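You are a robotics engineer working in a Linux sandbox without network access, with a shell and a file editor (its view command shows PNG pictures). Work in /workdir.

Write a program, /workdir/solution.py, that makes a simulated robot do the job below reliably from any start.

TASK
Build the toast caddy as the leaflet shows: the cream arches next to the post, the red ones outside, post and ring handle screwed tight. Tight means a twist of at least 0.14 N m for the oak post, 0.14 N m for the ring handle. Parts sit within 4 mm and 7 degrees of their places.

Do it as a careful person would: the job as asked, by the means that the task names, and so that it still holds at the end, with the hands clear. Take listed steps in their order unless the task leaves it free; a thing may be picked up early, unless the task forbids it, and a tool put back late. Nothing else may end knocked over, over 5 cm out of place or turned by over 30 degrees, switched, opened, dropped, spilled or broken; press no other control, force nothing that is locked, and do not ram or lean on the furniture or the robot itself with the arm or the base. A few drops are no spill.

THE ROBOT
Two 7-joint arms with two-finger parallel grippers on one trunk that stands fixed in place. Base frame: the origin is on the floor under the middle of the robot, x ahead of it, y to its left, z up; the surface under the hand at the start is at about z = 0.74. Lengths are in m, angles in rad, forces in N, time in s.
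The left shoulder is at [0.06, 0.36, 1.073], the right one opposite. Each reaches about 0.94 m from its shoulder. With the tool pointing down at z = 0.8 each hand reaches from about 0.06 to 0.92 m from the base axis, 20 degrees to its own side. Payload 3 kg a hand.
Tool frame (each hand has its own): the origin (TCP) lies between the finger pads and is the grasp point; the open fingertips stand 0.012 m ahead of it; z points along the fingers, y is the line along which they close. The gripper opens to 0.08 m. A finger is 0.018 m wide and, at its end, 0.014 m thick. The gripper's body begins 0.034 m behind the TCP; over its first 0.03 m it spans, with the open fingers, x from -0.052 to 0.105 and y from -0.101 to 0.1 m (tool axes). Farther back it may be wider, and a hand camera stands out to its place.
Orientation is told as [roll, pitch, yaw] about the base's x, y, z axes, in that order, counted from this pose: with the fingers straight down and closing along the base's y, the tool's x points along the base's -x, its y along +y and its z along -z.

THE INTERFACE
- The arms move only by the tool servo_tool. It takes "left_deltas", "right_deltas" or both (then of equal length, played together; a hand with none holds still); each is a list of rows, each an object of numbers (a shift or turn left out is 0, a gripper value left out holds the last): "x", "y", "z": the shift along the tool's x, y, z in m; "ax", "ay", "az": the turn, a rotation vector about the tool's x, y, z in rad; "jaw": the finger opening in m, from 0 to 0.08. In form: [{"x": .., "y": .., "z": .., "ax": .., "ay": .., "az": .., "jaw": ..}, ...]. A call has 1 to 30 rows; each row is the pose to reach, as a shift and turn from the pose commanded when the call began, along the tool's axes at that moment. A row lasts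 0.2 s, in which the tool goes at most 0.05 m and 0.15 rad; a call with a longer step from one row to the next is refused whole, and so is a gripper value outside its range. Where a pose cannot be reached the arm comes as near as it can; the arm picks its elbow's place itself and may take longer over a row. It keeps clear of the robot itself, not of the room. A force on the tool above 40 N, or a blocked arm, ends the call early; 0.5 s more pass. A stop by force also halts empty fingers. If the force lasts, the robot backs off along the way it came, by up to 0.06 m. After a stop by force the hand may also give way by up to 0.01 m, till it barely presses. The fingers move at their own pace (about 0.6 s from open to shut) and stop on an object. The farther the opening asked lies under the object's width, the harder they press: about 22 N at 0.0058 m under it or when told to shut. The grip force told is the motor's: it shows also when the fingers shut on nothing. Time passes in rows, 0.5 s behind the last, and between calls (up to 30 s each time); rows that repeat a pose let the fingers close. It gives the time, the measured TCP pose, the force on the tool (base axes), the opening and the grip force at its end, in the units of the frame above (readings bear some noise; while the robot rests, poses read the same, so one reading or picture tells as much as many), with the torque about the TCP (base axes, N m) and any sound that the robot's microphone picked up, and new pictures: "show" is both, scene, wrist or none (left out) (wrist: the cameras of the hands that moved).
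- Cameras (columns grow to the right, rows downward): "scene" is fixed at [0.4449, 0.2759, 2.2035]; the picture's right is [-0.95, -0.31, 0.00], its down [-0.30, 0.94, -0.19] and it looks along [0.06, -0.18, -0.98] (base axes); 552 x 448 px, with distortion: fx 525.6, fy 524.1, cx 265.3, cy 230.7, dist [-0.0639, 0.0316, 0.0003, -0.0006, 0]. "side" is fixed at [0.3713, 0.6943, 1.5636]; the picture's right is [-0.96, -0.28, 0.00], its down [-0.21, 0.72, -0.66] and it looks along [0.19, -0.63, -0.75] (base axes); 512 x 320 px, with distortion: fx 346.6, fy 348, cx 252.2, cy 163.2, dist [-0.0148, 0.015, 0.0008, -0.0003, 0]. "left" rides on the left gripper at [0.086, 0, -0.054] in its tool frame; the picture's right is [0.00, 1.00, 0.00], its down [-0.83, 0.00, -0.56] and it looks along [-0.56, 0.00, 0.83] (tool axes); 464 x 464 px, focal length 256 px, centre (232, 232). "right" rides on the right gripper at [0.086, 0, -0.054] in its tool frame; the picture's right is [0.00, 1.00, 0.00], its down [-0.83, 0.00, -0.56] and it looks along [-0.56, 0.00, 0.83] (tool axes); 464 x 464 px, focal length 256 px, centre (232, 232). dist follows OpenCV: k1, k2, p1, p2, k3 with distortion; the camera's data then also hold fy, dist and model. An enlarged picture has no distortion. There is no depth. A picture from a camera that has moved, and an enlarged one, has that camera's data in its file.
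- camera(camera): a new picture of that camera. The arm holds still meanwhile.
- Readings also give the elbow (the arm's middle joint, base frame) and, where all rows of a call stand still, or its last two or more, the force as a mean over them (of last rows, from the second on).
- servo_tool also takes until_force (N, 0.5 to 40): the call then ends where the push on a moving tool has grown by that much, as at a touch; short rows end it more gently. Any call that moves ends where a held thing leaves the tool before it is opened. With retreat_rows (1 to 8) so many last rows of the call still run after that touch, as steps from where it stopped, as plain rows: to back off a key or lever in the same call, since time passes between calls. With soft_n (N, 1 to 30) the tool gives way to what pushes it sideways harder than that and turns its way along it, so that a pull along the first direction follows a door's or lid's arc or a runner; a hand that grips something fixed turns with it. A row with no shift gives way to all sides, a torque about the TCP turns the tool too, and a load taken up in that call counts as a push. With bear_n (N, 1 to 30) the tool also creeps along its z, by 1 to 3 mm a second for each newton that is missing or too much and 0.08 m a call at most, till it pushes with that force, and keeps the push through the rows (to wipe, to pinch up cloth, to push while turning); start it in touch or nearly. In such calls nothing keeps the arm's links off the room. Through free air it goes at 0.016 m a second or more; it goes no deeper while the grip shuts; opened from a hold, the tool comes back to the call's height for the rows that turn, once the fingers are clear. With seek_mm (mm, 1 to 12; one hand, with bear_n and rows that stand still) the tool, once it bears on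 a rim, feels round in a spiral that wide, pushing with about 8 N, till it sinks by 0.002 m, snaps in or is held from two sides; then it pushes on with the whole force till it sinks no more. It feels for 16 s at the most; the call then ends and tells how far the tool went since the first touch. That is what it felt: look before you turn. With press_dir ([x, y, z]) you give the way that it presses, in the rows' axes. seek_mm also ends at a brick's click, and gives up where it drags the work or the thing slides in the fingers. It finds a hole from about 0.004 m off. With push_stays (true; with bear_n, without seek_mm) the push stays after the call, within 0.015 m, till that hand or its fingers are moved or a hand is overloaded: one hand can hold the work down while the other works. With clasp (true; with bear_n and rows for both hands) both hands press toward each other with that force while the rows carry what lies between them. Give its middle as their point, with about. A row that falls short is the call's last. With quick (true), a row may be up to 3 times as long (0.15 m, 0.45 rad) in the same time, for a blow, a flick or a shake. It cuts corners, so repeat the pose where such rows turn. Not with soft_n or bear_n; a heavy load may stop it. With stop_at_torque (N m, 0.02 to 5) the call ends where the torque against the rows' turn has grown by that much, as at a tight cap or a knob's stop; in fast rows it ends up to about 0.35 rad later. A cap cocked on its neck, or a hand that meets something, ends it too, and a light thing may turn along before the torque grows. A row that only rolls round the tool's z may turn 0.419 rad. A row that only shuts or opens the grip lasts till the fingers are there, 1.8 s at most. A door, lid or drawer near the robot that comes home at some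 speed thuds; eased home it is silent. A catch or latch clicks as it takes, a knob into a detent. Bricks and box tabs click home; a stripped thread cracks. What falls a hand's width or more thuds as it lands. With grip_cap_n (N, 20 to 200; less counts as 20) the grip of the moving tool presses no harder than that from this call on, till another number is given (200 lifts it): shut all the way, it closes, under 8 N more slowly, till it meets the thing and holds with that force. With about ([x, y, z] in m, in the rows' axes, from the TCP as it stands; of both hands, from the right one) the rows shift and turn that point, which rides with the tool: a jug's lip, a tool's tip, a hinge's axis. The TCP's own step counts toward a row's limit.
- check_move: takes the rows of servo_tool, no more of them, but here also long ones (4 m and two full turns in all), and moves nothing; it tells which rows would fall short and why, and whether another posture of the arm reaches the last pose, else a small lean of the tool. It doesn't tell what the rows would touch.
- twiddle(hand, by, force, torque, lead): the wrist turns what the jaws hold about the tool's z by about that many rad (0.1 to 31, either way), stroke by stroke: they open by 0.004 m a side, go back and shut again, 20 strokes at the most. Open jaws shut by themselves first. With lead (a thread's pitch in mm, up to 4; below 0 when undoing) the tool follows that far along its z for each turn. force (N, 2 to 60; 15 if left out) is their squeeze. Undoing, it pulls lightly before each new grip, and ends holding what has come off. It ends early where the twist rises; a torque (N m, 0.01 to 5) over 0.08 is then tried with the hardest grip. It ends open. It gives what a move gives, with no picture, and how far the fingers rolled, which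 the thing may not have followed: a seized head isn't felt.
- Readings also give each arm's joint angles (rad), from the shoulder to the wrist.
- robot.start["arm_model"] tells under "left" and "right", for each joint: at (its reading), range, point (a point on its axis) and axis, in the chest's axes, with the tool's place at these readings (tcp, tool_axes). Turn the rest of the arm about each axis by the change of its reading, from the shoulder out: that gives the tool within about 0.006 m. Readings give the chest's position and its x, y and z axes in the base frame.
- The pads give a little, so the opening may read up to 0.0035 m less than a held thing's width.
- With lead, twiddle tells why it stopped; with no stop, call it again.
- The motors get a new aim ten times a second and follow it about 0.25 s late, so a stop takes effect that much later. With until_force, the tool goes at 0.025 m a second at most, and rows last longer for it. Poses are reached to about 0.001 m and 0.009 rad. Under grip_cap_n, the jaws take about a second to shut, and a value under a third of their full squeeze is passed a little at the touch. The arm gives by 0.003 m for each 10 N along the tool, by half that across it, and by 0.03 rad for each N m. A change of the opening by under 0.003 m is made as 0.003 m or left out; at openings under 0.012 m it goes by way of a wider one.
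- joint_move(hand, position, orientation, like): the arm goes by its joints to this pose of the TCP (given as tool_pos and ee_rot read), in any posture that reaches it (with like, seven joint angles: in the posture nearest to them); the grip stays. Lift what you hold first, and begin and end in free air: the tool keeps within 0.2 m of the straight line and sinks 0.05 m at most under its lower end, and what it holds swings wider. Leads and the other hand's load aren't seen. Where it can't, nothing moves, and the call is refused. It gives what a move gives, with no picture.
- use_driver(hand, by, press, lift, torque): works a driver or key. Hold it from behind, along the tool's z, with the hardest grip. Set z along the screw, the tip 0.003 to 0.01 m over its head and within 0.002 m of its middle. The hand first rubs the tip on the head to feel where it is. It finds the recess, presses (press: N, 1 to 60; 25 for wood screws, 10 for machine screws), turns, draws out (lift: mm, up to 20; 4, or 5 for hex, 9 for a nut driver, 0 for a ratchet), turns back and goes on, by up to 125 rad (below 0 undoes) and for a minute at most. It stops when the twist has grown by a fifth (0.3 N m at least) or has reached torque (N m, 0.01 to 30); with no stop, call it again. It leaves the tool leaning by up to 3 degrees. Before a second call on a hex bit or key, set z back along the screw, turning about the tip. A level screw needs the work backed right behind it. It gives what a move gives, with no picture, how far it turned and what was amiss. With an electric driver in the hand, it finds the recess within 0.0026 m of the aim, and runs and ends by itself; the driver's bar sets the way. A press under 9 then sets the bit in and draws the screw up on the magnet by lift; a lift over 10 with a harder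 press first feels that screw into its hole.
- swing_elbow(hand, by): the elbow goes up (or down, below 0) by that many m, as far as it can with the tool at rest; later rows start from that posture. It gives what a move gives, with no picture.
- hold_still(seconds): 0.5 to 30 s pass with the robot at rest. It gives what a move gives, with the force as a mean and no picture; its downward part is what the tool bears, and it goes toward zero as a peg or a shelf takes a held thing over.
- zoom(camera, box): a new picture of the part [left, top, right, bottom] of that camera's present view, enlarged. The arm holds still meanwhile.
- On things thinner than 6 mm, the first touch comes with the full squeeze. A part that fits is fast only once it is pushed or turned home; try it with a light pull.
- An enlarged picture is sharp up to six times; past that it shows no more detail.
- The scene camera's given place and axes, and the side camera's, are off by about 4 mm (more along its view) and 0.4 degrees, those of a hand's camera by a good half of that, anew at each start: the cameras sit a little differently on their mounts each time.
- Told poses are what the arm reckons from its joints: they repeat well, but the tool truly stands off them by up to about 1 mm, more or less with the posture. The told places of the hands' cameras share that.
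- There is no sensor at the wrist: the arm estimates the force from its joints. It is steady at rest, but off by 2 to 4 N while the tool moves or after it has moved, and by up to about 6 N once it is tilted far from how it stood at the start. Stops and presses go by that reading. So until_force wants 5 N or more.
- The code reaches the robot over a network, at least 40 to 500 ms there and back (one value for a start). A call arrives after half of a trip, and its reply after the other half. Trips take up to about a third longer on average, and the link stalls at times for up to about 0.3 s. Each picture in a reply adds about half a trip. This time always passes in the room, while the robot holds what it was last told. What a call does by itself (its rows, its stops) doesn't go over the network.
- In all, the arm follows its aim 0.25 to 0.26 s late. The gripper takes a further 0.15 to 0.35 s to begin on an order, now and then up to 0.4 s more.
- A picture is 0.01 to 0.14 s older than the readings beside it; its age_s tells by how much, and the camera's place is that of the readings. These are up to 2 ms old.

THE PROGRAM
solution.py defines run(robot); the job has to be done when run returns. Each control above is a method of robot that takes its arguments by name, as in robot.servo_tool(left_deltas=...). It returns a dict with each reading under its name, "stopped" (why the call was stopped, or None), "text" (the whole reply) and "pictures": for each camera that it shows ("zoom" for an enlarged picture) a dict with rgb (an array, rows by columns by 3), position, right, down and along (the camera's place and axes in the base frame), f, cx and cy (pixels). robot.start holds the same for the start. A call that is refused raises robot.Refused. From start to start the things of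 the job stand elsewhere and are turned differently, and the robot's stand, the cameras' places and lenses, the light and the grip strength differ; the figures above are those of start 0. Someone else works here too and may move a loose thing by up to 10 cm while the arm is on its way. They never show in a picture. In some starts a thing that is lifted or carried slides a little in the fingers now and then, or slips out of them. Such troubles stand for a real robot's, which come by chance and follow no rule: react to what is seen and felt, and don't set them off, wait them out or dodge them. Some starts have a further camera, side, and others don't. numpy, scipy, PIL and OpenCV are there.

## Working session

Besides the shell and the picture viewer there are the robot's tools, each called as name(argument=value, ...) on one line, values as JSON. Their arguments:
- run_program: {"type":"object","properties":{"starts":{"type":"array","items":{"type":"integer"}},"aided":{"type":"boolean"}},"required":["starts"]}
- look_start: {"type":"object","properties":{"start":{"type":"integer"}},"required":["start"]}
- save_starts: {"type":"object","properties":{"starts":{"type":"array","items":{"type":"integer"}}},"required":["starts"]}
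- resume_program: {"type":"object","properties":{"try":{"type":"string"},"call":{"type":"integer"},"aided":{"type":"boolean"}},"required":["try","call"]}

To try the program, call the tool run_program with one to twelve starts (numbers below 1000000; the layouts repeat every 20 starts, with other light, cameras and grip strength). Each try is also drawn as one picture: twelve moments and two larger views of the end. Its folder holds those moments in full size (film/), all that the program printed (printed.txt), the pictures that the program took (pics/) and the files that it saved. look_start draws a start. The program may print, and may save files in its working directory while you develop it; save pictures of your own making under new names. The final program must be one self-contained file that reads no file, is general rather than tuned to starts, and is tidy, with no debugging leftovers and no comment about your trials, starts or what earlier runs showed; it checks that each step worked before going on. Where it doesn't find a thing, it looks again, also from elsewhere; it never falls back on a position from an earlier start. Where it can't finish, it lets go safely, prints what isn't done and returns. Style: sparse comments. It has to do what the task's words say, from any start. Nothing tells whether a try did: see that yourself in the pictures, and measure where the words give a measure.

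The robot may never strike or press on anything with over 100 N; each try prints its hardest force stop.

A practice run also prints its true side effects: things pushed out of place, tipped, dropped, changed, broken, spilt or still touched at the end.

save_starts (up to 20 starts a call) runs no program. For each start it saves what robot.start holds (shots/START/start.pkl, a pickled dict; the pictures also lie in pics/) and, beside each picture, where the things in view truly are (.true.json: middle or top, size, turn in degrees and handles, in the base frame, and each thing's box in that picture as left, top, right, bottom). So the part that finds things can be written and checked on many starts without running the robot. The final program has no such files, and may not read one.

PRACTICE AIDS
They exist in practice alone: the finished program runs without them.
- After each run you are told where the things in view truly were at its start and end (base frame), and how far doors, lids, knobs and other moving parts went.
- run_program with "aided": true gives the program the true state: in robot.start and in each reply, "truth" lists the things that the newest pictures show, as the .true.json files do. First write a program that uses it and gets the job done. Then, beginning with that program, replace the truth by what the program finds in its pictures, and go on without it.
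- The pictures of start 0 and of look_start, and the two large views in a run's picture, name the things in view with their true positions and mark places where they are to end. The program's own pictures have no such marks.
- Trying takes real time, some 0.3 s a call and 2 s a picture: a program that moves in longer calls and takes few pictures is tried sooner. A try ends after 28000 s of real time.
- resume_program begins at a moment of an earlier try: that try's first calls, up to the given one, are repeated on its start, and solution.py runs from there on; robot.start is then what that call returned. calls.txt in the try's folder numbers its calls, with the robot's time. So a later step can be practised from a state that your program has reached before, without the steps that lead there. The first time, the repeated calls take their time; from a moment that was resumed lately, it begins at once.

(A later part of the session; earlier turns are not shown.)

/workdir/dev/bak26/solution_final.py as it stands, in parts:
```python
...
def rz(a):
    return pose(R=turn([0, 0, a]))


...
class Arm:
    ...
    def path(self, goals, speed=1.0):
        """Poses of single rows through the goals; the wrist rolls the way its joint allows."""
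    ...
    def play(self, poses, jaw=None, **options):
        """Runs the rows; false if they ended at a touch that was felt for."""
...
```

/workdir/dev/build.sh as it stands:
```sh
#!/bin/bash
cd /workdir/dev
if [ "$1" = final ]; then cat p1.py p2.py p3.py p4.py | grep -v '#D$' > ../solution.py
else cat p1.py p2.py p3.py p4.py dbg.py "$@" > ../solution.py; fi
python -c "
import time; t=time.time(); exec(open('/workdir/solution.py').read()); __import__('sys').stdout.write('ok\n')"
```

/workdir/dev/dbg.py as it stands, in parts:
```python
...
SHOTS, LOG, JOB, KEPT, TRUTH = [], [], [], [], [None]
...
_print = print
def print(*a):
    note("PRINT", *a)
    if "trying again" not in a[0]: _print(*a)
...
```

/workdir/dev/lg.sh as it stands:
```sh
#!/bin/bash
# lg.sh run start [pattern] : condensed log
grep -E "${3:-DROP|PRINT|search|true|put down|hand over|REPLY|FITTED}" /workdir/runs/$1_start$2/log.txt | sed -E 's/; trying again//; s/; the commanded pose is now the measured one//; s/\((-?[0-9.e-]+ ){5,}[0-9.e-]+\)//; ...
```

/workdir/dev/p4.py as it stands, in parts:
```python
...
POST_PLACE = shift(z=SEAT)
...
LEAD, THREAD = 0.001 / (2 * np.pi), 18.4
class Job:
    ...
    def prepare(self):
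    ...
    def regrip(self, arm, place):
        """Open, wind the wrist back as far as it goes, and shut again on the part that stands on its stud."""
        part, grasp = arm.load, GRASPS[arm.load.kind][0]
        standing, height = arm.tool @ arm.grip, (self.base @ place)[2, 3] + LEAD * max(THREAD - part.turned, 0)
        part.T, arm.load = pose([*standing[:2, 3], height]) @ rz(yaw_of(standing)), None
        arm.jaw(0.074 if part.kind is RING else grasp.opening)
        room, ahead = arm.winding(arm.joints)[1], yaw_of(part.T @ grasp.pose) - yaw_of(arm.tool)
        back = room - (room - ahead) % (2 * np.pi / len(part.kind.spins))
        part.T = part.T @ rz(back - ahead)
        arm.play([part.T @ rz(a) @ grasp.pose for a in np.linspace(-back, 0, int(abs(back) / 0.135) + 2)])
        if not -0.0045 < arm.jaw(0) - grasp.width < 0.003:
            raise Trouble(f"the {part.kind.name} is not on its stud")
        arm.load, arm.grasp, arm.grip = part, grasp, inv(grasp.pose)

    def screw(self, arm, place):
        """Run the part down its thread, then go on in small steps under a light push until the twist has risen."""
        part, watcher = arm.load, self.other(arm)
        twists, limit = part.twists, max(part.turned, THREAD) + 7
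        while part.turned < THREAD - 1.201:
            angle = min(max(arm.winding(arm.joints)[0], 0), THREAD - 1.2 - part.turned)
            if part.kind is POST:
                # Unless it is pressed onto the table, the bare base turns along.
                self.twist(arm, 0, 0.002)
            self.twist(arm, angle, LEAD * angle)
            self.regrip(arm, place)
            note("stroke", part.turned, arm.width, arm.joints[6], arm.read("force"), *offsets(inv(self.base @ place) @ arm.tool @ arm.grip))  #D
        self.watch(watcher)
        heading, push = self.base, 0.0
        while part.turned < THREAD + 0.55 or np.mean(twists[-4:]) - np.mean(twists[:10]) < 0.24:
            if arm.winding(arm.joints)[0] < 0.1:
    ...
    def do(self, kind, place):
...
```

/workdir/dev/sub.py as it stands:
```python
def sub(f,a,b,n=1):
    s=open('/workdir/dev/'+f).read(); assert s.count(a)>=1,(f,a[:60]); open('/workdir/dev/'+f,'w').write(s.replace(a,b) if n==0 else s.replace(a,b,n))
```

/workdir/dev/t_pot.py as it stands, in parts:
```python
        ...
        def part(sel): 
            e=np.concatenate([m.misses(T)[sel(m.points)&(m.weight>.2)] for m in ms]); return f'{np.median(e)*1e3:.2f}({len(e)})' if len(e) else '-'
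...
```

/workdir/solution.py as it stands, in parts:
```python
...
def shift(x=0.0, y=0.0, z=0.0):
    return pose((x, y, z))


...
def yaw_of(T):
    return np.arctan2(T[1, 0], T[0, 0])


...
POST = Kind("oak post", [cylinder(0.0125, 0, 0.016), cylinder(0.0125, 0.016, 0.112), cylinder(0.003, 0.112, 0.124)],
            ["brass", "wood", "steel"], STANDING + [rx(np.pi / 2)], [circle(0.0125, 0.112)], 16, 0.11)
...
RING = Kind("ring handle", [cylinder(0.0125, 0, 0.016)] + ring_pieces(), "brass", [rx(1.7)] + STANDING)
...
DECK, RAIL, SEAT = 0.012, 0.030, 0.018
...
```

View /workdir/runs/027_start77/film.png

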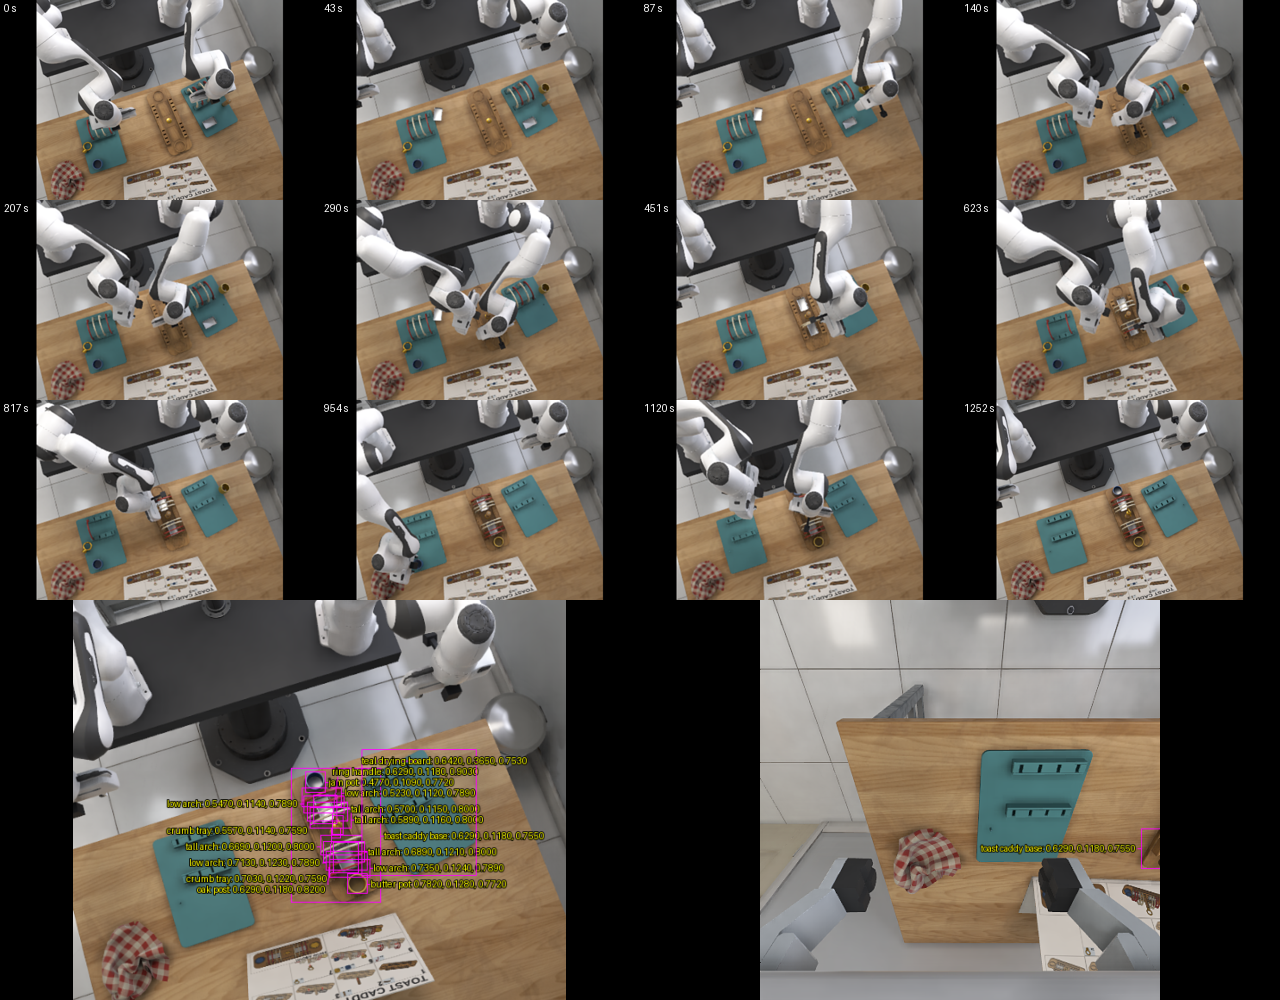

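```bash
cd /workdir; python - <<'E'
import itertools
for s,lo in ((72,470),(77,330)):
    L=[l.split() for l in open(f'runs/027_start{s}/calls.txt')]
    print(s,len(L),[l for l in L if len(l)!=4 or l[3] in('hold_still','joint_move')])
    out=[];prev=0
    for l in L:
        t=float(l[1])
        if int(l[0])>=lo: out.append(f"{l[0]}{l[3][0]}{t-prev:.1f}" if l[3][0] in 'sh' else l[3][0])
        prev=t
    print(' '.join(out))
E
```

```text
72 643 []
c 471s2.5 z c 474s6.1 z c c c 479s1.2 z 481s3.5 z 483s0.9 484s2.8 485s1.7 486s2.0 c 488s3.1 z 490s3.3 c 492s3.2 z z 495s2.1 496s3.4 497s1.2 498s1.0 499s0.7 z z 502s6.3 c c 505s2.6 z 507s3.4 z 509s1.1 510s3.1 511s1.2 512s2.0 c 514s3.0 c 516s3.8 z 518s4.1 z 520s1.8 521s2.7 522s1.2 523s1.0 524s1.2 525s1.0 526s4.1 c 528s4.5 z 530s1.1 c 532s3.5 z z 535s2.7 536s3.5 537s1.4 z z 540s2.3 541s3.1 542s1.2 z z 545s3.0 546s2.0 547s0.9 z z 550s3.6 551s3.5 552s5.9 553s2.0 554s8.1 555s4.3 z c 558s1.9 z c 561s2.7 z c 564s4.7 z c 567s2.2 z c c c 572s2.4 z 574s6.8 575s1.2 z 577s1.0 578s2.8 579s1.2 580s1.9 581s1.7 582s5.6 583s1.4 584s5.4 585s1.6 586s5.6 587s1.6 588s5.6 589s1.8 590s5.6 591s1.4 592s5.6 593s1.6 594s5.7 595s1.6 596s5.6 597s1.5 598s5.6 599s1.6 600s1.8 601s1.3 602s1.0 603s1.6 z 605s1.0 606s1.0 607s1.0 608s1.0 609s0.9 610s1.0 611s1.0 612s1.0 613s0.9 614s1.0 615s1.0 616s1.0 617s1.0 618s1.0 619s0.9 z 621s1.0 622s1.0 623s1.0 z z 626s1.7 627s1.0 628s0.8 z z c 632s3.1 z c 635s2.7 z c 638s2.9 z c 641s4.0 z 643s5.4
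77 603 [['326', '662.6', 's', 'hold_still'], ['511', '1037.3', 's', 'hold_still']]
z c 332s3.0 z c 335s5.7 z c 338s2.6 z c 341s3.9 z c c 345s1.2 z 347s3.8 z 349s1.5 350s3.1 351s1.5 352s2.4 c 354s3.8 c 356s4.8 z 358s6.2 z 360s1.5 361s3.2 362s1.5 363s1.6 364s1.4 365s1.4 366s3.2 c 368s3.0 z 370s3.8 c 372s5.6 z z 375s3.1 376s5.5 377s2.1 378s1.4 379s1.4 z z 382s5.6 c c c 386s6.1 z 388s3.9 z 390s1.4 391s3.2 392s1.4 393s2.4 c 395s4.4 z 397s4.5 c 399s2.9 z z 402s2.7 403s3.6 404s1.6 405s1.4 406s1.2 z z 409s3.5 c c c 413s2.4 z 415s3.1 z 417s1.4 418s3.2 419s1.5 420s2.3 c 422s4.1 z 424s3.6 c 426s2.9 z z 429s2.6 430s5.6 431s1.7 432s1.3 433s1.1 z z 436s4.8 c c c 440s5.8 z 442s3.4 z 444s1.4 445s3.2 446s2.1 447s2.3 c 449s3.8 z 451s3.8 c 453s3.5 z z 456s2.5 457s3.8 458s2.0 459s1.3 460s1.2 z z 463s5.9 c c c 467s3.0 z 469s2.9 z 471s1.4 472s3.2 473s1.5 474s2.3 c 476s4.2 z 478s4.7 c 480s3.6 z z 483s2.5 484s3.1 485s1.6 486s1.5 487s1.2 z z 490s6.8 c c 493s3.8 z 495s3.2 z 497s1.6 498s3.1 499s1.5 500s2.3 c 502s3.4 c 504s5.2 z 506s2.8 z 508s1.5 509s3.1 510s2.0 511h1.9 512s1.4 513s1.5 514s5.8 c 516s1.1 c 518s5.4 z 520s2.9 z 522s1.7 523s3.1 524s1.7 525s1.5 526s1.6 527s1.3 528s3.9 c 530s5.7 z 532s1.8 c 534s2.8 z z 537s3.0 538s4.4 539s6.8 540s2.6 541s6.0 542s2.0 543s5.9 544s1.9 545s5.9 546s2.1 547s6.0 548s1.9 549s6.0 550s1.9 551s6.0 552s1.7 553s6.0 554s1.7 555s5.9 556s1.7 557s6.0 558s2.0 559s2.5 560s2.0 561s1.3 562s1.9 z 564s1.6 565s1.4 566s1.3 567s1.3 568s1.4 569s1.3 570s1.3 571s1.4 572s1.3 573s1.4 574s1.4 575s1.4 576s1.3 577s1.4 578s1.3 z 580s1.6 581s1.3 582s1.4 z z 585s2.0 586s1.3 587s1.4 z z 590s3.4 c 592s2.6 z c 595s2.4 z c 598s4.3 z c 601s5.8 z 603s4.6
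```

View /workdir/runs/027_start72/film.png

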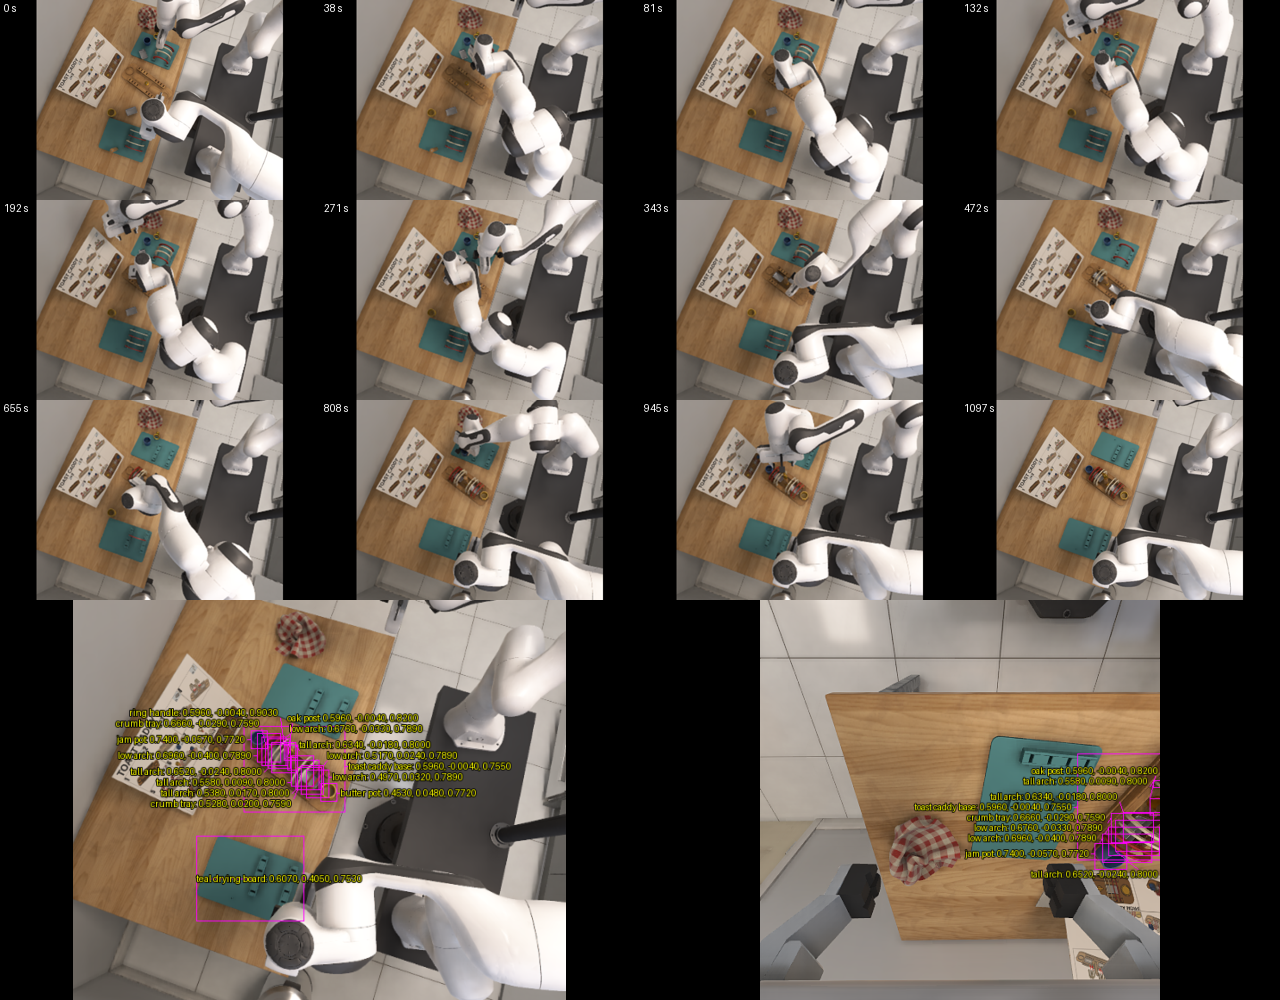

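```bash
cd /workdir/dev; python - <<'E'
from sub import sub
sub('p4.py','''        arm.play([part.T @ rz(a) @ grasp.pose for a in np.linspace(-back, 0, int(abs(back) / 0.135) + 2)])
''','''        first, *rest = (part.T @ rz(a) @ grasp.pose for a in np.linspace(-back, 0, int(abs(back) / 0.135) + 2))
        arm.play(arm.path([first]) + rest)
''')
E
./build.sh
```

```text
ok
```

run_program(starts=[72,82], aided=true)

```text
start 72: the program ran to its end; ended at 1061 s after 647 calls; force stops 0; side effects: none; picture: runs/028_start72/film.png
truly, at the start (base frame, m): toast caddy base middle [0.596, -0.004, 0.755], turned 160.0 degrees; tall arch middle [0.532, 0.401, 0.795], turned -90.0 degrees; tall arch middle [0.532, 0.331, 0.795], turned -90.0 degrees; low arch middle [0.532, 0.436, 0.785], turned -90.0 degrees; low arch middle [0.532, 0.366, 0.785], turned -90.0 degrees; tall arch middle [0.551, -0.226, 0.795], turned -96.0 degrees; tall arch middle [0.547, -0.261, 0.795], turned -96.0 degrees; low arch middle [0.554, -0.191, 0.785], turned -96.0 degrees; low arch middle [0.543, -0.295, 0.785], turned -96.0 degrees; crumb tray middle [0.632, 0.213, 0.747], turned -143.0 degrees; butter pot middle [0.752, 0.265, 0.76], turned -163.0 degrees; crumb tray middle [0.69, -0.207, 0.755], turned 129.0 degrees; jam pot middle [0.693, -0.307, 0.768], turned 64.0 degrees; oak post middle [0.642, 0.479, 0.81], turned -90.0 degrees; ring handle middle [0.643, -0.38, 0.757], turned -178.0 degrees; teal drying board middle [0.621, -0.271, 0.753], turned -96.0 degrees
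truly, at the end (base frame, m): toast caddy base middle [0.594, -0.005, 0.755], turned 160.0 degrees; tall arch middle [0.649, -0.025, 0.8], turned -20.0 degrees; tall arch middle [0.629, -0.017, 0.8], turned -20.0 degrees; low arch middle [0.494, 0.032, 0.789], turned -20.0 degrees; low arch middle [0.515, 0.025, 0.789], turned -20.0 degrees; tall arch middle [0.538, 0.016, 0.8], turned 160.0 degrees; tall arch middle [0.558, 0.008, 0.8], turned 160.0 degrees; low arch middle [0.671, -0.032, 0.789], turned 160.0 degrees; low arch middle [0.693, -0.04, 0.789], turned 160.0 degrees; crumb tray middle [0.663, -0.03, 0.759], turned -20.0 degrees; butter pot middle [0.451, 0.048, 0.772], turned -25.0 degrees; crumb tray middle [0.525, 0.021, 0.759], turned -20.0 degrees; jam pot middle [0.738, -0.057, 0.772], turned 132.0 degrees; oak post middle [0.594, -0.005, 0.82], turned 86.0 degrees; ring handle middle [0.594, -0.005, 0.903], turned 41.0 degrees; teal drying board middle [0.607, 0.404, 0.753], turned -90.0 degrees
The toast caddy is built.

start 82: the program ran to its end; ended at 1113 s after 624 calls; force stops 0; side effects: none; picture: runs/028_start82/film.png
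truly, at the start (base frame, m): toast caddy base middle [0.644, 0.06, 0.755], turned -103.0 degrees; tall arch middle [0.525, 0.386, 0.795], turned -85.0 degrees; tall arch middle [0.532, 0.316, 0.795], turned -85.0 degrees; low arch middle [0.522, 0.421, 0.785], turned -85.0 degrees; low arch middle [0.529, 0.351, 0.785], turned -85.0 degrees; tall arch middle [0.52, -0.237, 0.795], turned -90.0 degrees; tall arch middle [0.52, -0.272, 0.795], turned -90.0 degrees; low arch middle [0.52, -0.202, 0.785], turned -90.0 degrees; low arch middle [0.52, -0.307, 0.785], turned -90.0 degrees; crumb tray middle [0.659, 0.356, 0.755], turned -85.0 degrees; butter pot middle [0.756, 0.353, 0.768], turned 19.0 degrees; crumb tray middle [0.658, -0.214, 0.755], turned -151.0 degrees; jam pot middle [0.71, -0.32, 0.768], turned -90.0 degrees; oak post middle [0.627, 0.474, 0.81], turned -85.0 degrees; ring handle middle [0.61, -0.358, 0.757], turned -111.0 degrees; teal drying board middle [0.595, -0.275, 0.753], turned -90.0 degrees
truly, at the end (base frame, m): toast caddy base middle [0.645, 0.061, 0.755], turned -103.0 degrees; tall arch middle [0.659, 0.122, 0.8], turned 77.0 degrees; tall arch middle [0.655, 0.102, 0.8], turned 77.0 degrees; low arch middle [0.67, 0.166, 0.789], turned 77.0 degrees; low arch middle [0.664, 0.143, 0.789], turned 77.0 degrees; tall arch middle [0.636, 0.025, 0.8], turned -103.0 degrees; tall arch middle [0.631, 0.003, 0.8], turned -103.0 degrees; low arch middle [0.62, -0.042, 0.789], turned -103.0 degrees; low arch middle [0.625, -0.021, 0.789], turned -103.0 degrees; crumb tray middle [0.627, -0.01, 0.759], turned -103.0 degrees; butter pot middle [0.68, 0.209, 0.772], turned -9.0 degrees; crumb tray middle [0.662, 0.133, 0.759], turned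 -103.0 degrees; jam pot middle [0.609, -0.088, 0.772], turned 26.0 degrees; oak post middle [0.645, 0.061, 0.82], turned 78.0 degrees; ring handle middle [0.645, 0.061, 0.903], turned 76.0 degrees; teal drying board middle [0.6, 0.396, 0.753], turned -85.0 degrees
The toast caddy is built.
```

```bash
cd /workdir/dev; ./lg.sh 028 72 'PRINT|FITTED' | cut -c1-120; n=$(grep -n "FITTED jam" ../runs/028_start72/log.txt | cut -d: -f1); tail -n +$n ../runs/028_start72/log.txt | grep -v "vantage\|anchor\|review" | cut -c1-200
```

```text
[oak ok] [crumb ok] [crumb ok] [cream ok] [cream ok] [cream ok] [cream ok] [red ok] [red ok] [red ok] [red ok] 189 t655 
[butter ok] [jam ok] [ring ok] 304 t1056 PRINT The toast caddy is built.
227 t769 FITTED jam pot
228 t777 unwind left [0.8 -0.9 -0.8 2.6 -0.6 1.3 0.4] False
229 t779 unwind right [2.1 0.8 -2.4 2.6 0.6 1.3 -0.7] True
230 t786 chose right ring handle [642 -380 755] 2.3 0 0.025 [-0.1 1.8 7.2] [-0.0 -0.0 -1.0]
232 t791 see 0.9 [3.7 -0.4 -4.2] 8.4 #116
233 t796 see 0.63 [-2.7 1.3 3.7] 3.0 #116 #117
234 t800 grip 0.024 4.4 None
235 t805 hand over 1 [575 -150 1030] [-0.40 0.73 -0.56] [0.22 -0.40 -0.89]
237 t811 see 0.8 [3.8 -3.4 -4.3] 4.6 #118
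238 t813 see 0.59 [-3.3 1.2 4.0] 1.6 #118 #119
239 t820 grip 0.049 0.85 None
240 t832   base [0.8 -1.6 0.3] -0.26 0.65
244 t838 held 0.69 slid [-1.6 -4.4 -2.5] [-16.8 3.7 -3.6] at [-1 -2 37] [-15.0 0.3 -2.9] #121 #122
245 t843 lowered -2.0 [-0.1 0.8 12.4] [-2.0 -0.7 -2.9] True
248 t844 held 0.71 slid [-1.6 -3.6 -2.4] [-18.6 2.5 -5.6] at [1 1 38] [-4.9 -1.9 -5.0] #123 #124
249 t848 lowered -2.0 [-0.2 -0.6 11.2] [-4.9 -1.9 4.0] True
252 t850 held 0.68 slid [-1.4 -3.8 -2.8] [-30 1 -8] at [-0 0 38] [-17.7 -3.6 1.6] #125 #126
253 t855 lowered -2.0 [1.1 0.3 5.4] [1.2 -0.4 1.7] True
254 t870 stroke 5.2 0.0081 -1.5 [0.3 -1.4 0.1] [-0.7 -3.2 2.2] [-3 -1 -2059]
255 t883 stroke 7.0 0.0078 -0.31 [-0.70 -0.30 -0.20] [0.3 -3.0 1.2] [4 -4 -746]
256 t898 stroke 10.1 0.0081 -0.22 [0.8 -1.2 -0.4] [-0.7 -3.6 1.7] [-6 10 -641]
257 t914 stroke 13.2 0.0081 -0.22 [-2.5 -2.0 0.0] [-0.9 -3.8 1.1] [-10 3 -629]
258 t930 stroke 16.3 0.0075 -0.2 [-2.8 -2.1 0.3] [-1.0 -4.2 3.7] [5 -4 -619]
259 t936 stroke 17.2 0.0081 -1.0 [-1.00 0.00 0.10] [-1.4 -4.3 -0.2] [-1 10 -1502]
260 t936   base [-3.5 -3.0 0.3] -0.19 0.49
261 t951   base [0.41 -0.31 -0.23] -0.056 0.64
262 t954   base [0.03 -0.05 -0.11] 0.024 0.57
263 t957   base [0.09 -0.09 -0.14] -0.0098 0.62
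264 t960   base [-0.03 0.00 -0.17] 0.011 0.68
265 t973   base [0.03 -0.03 -0.17] 0.0051 0.68
266 t976   base [-0.14 0.10 -0.26] 0.021 0.65
267 t979   base [0.11 -0.01 -0.10] -0.013 0.64
268 t982   base [-0.05 0.00 -0.29] 0.0023 0.68
269 t985   base [0.01 0.00 -0.29] -0.015 0.63
270 t988   base [0.03 -0.02 -0.29] -0.029 0.6
271 t991   base [0.03 0.02 -0.27] -0.0015 0.62
272 t994   base [0.04 -0.11 -0.13] 0.021 0.62
273 t997   base [-0.07 0.04 -0.30] -0.0048 0.64
274 t1000   base [0.04 0.01 -0.22] -0.01 0.65
275 t1013   base [0.20 0.08 -0.06] 0.11 0.68
276 t1017   base [-0.11 0.05 -0.26] -0.017 0.67
277 t1020   base [0.09 -0.02 -0.18] 0.0028 0.64
278 t1023   base [-0.00 -0.03 -0.14] 0.013 0.63
279 t1026   base [-0.01 0.05 -0.09] -0.014 0.62
280 t1028 tight 24.2 -9/2 -1/4 7/5 5/4 10/4 8/4 5/6 2/7 -2/8 1/7 -2/7 7/7 1/8 -2/7 4/6 3/8 3/7 7/4 12/8 10/6 0/7 3/7 2/7 5/7 4/8 3/1 2/4 -1/4 -3/4 -6/6 -6/6 7/6 -1/6 -1/5 2/4 -1/6 -7/6 -3/6 -6/5 -9/7 
281 t1028   base [0.07 -0.02 0.05] -0.018 0.65
284 t1031 check 0.53 [1.2 -1.8 1.9] [12 -34 -2173]
285 t1031 FITTED ring handle
290 t1056   base [-3.6 -2.3 -0.2] -0.024 0.49
304 t1056 PRINT The toast caddy is built.
```

```bash
cd /workdir/dev; for s in 72 82; do echo == $s; a=$(grep -n "FITTED oak" ../runs/028_start$s/log.txt | cut -d: -f1); b=$(grep -n "FITTED crumb" ../runs/028_start$s/log.txt | tail -1 | cut -d: -f1); sed -n "${a},${b}p" ../runs/028_start$s/log.txt | grep -v "vantage\|anchor" | cut -c1-170; done; ./lg.sh 028 82 'PRINT'
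```

```text
== 72
32 t188 FITTED oak post
33 t193 chose left crumb tray [631 213 743] 3.0 1 0.046 [15.0 0.0 17.0] [-0.01 -0.01 -1.00]
35 t197 see 0.84 [2.6 -0.2 -0.0] 1.4 #25
36 t200 see 0.91 [-1.4 1.3 2.8] 0.55 #25 #26
37 t206 grip 0.045 0.28 None
38 t217   base [-0.80 0.29 -0.26] 0.018 0.93
42 t227 held 0.87 slid [-0.29 0.54 0.20] [5.3 0.2 -0.9] at [-1 -0 40] [8.8 3.2 -6.6] #28 #29
43 t234 lowered -2.0 [0.5 -0.4 1.3] [2.8 -1.8 2.4] True
46 t237 check 0.98 [0.62 0.05 0.71] [6.5 -1.8 2.6]
47 t237 FITTED crumb tray
48 t237   other first right -0.0097
49 t246 chose right crumb tray [689 -207 751] 2.2 1 0.046 [15.0 0.0 18.5] [-0.20 0.22 -0.96]
51 t249 see 0.99 [2.0 1.9 -0.5] 1.9 #32
52 t253 see 0.95 [-1.5 -1.2 2.8] 0.93 #32 #33
53 t259 grip 0.045 0.27 None
54 t267   base [0.35 -0.33 0.27] -0.11 0.91
58 t280 held 0.9 slid [0.91 -0.16 0.33] [-10.0 14.2 -4.9] at [0 -1 40] [-15.0 10.5 -5.4] #35 #36
59 t286 lowered -2.0 [0.3 -0.6 1.8] [-0.6 1.6 2.3] True
62 t289 check 0.95 [-0.90 0.11 0.54] [9 -13 -3136]
63 t289 FITTED crumb tray
== 82
32 t193 FITTED oak post
33 t197 chose right crumb tray [658 -215 754] 1.3 1 0.046 [15.0 0.0 17.0] [0.05 -0.09 -0.99]
35 t201 see 1.0 [0.5 3.2 -0.8] 5.8 #25
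36 t205 see 0.94 [-0.0 -1.1 1.2] 0.85 #25 #26
37 t211 grip 0.045 0.4 None
38 t217   base [0.52 0.64 0.03] 0.031 0.9
42 t227 held 0.97 slid [-1.0 -0.8 0.7] [3.8 -17.7 0.1] at [-3 -2 39] [-2.1 -8.2 -2.5] #28 #29
43 t233 lowered -2.0 [0.6 -0.7 2.9] [5.9 -6.2 -0.6] True
46 t235 held 1 slid [0.1 -0.1 1.2] [-4 -21 4] at [1 0 40] [-6.1 2.4 3.6] #30 #31
47 t241 lowered -2.0 [0.4 -2.0 3.2] [-0.1 -1.6 -3.5] True
50 t243 held 0.97 slid [-0.7 -0.7 1.1] [-0.3 -16.0 -4.2] at [-1 -1 38] [4.6 3.8 -11.9] #32 #33
51 t250 lowered -2.0 [0.1 0.3 3.2] [1.6 -6.2 4.1] True
54 t251 held 0.97 slid [-0.7 -0.5 1.3] [-3.8 -16.5 2.2] at [-0 1 39] [-9.3 -3.8 10.0] #34 #35
55 t257 lowered -2.0 [1.8 -1.5 3.3] [2.7 0.2 0.8] True
58 t258 held 0.95 slid [0.4 -0.8 2.1] [-2 -25 5] at [2 -1 39] [4.2 -6.1 3.9] #36 #37
59 t264 lowered -2.0 [-1.3 0.1 3.8] [-4.8 -5.1 4.1] True
62 t266 held 0.97 slid [-0.9 -0.8 1.2] [-4.3 -11.5 3.9] at [-3 0 38] [-4.4 8.1 2.7] #38 #39
63 t273 lowered -2.0 [1.5 0.4 3.1] [0.5 -6.9 2.6] True
66 t274 held 0.97 slid [-0.9 -1.3 1.3] [-6.2 -11.6 5.5] at [0 1 39] [-1.9 -7.1 4.1] #40 #41
67 t280 lowered -2.0 [0.7 -2.8 3.4] [0.1 -1.2 -4.9] True
70 t282 held 0.97 slid [0.0 -0.4 1.3] [-8.2 -17.9 8.1] at [1 -1 39] [0.2 -7.3 -2.7] #42 #43
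71 t289 lowered -2.0 [-0.8 1.3 2.9] [7.3 -6.3 8.2] True
72 t290 PRINT the crumb tray does not go in; trying again
73 t294   base [-0.45 -0.79 -0.49] -0.065 0.92
77 t302 held 0.95 slid [-0.86 -0.91 0.97] [-7.2 -15.6 2.5] at [-1 -1 39] [-7 -22 -3] #45 #46
78 t309 lowered -2.0 [0.3 -0.2 2.6] [-0.3 -6.2 -4.1] True
81 t310 held 0.97 slid [-0.1 -0.7 1.3] [1.4 -15.8 -3.5] at [1 1 39] [8.2 -5.8 -10.5] #47 #48
82 t317 lowered -2.0 [0.12 -0.47 0.58] [1.2 1.2 -0.5] True
85 t320 check 1.0 [0.26 -0.65 0.07] [-6.3 1.7 4.2]
86 t320 FITTED crumb tray
87 t320   other first left -0.0039
88 t336 chose left crumb tray [659 357 754] 1.4 0 0.074 [0.0 9.7 14.8] [-0.00 0.02 -1.00]
90 t340 see 1.0 [0.74 -0.69 0.33] 3.0 #51
91 t344 see 0.93 [-0.45 0.77 0.97] 0.4 #51 #52
92 t350 grip 0.073 0.45 None
93 t352 put down [790 525 747] 0.29
94 t362 chose left crumb tray [790 525 748] 2.4 1 0.046 [15.0 0.0 17.0] [-0.00 -0.00 -1.00]
96 t370 see 1.0 [1.3 -0.1 -1.4] 0.38 #53
97 t374 see 0.89 [-0.68 0.93 0.80] 0.23 #53 #54
98 t380 grip 0.045 1.0 None
99 t387   base [0.3 -1.5 -0.3] 0.0038 0.96
103 t399 held 0.92 slid [-0.6 1.0 0.2] [5.2 -9.0 14.7] at [-0 1 39] [4.9 -7.6 11.5] #56 #57
104 t405 lowered -2.0 [1.0 0.6 3.4] [-0.0 -1.6 1.5] True
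107 t407 held 0.86 slid [-1.5 -0.3 -0.6] [10.6 16.4 -7.7] at [-1 -1 38] [10 31 -21] #58 #59
108 t413 lowered -2.0 [0.6 0.3 3.0] [-0.9 -2.0 -1.7] True
111 t414 held 0.88 slid [0.28 0.90 0.22] [14.7 5.4 5.0] at [2 2 40] [-2.0 -13.0 10.9] #60 #61
112 t421 lowered -2.0 [0.08 -0.34 0.51] [2.1 1.0 1.9] False
115 t425 check 0.93 [-0.19 0.31 0.61] [-5 5 -3138]
116 t425 FITTED crumb tray
72 t290 PRINT the crumb tray does not go in
328 t1108 PRINT The toast caddy is built.
```

```bash
cd /workdir/dev; python - <<'E'
from sub import sub
sub('p4.py','''        twists, limit = part.twists, max(part.turned, THREAD) + 7
''','''        twists, limit = part.twists, max(part.turned, THREAD) + 7
        if part.kind is RING and not part.turned:
            # The ring ends the way round that it meets its thread, so it settles there before it is turned.
            self.regrip(arm, place)
''')
E
cat > pr.py <<'E'
def _b(self):
    self.prepare()
    self.do(POST, POST_PLACE)
    n = len(LOG)
    self.do(RING, shift(z=SEAT + 0.112))
    _print("ring yaw", round((np.degrees(yaw_of(self.fitted[-1][1])) + 90) % 180 - 90, 1), [l.split()[3] for l in LOG[n:] if " tight " in l],
           [l.split("]")[0].split()[-1] for l in LOG[n:] if "lowered" in l], [l.split("PRINT")[1][:50] for l in LOG if "PRINT" in l])
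Job.build = _b
E
./build.sh pr.py
```

```text
ok
```

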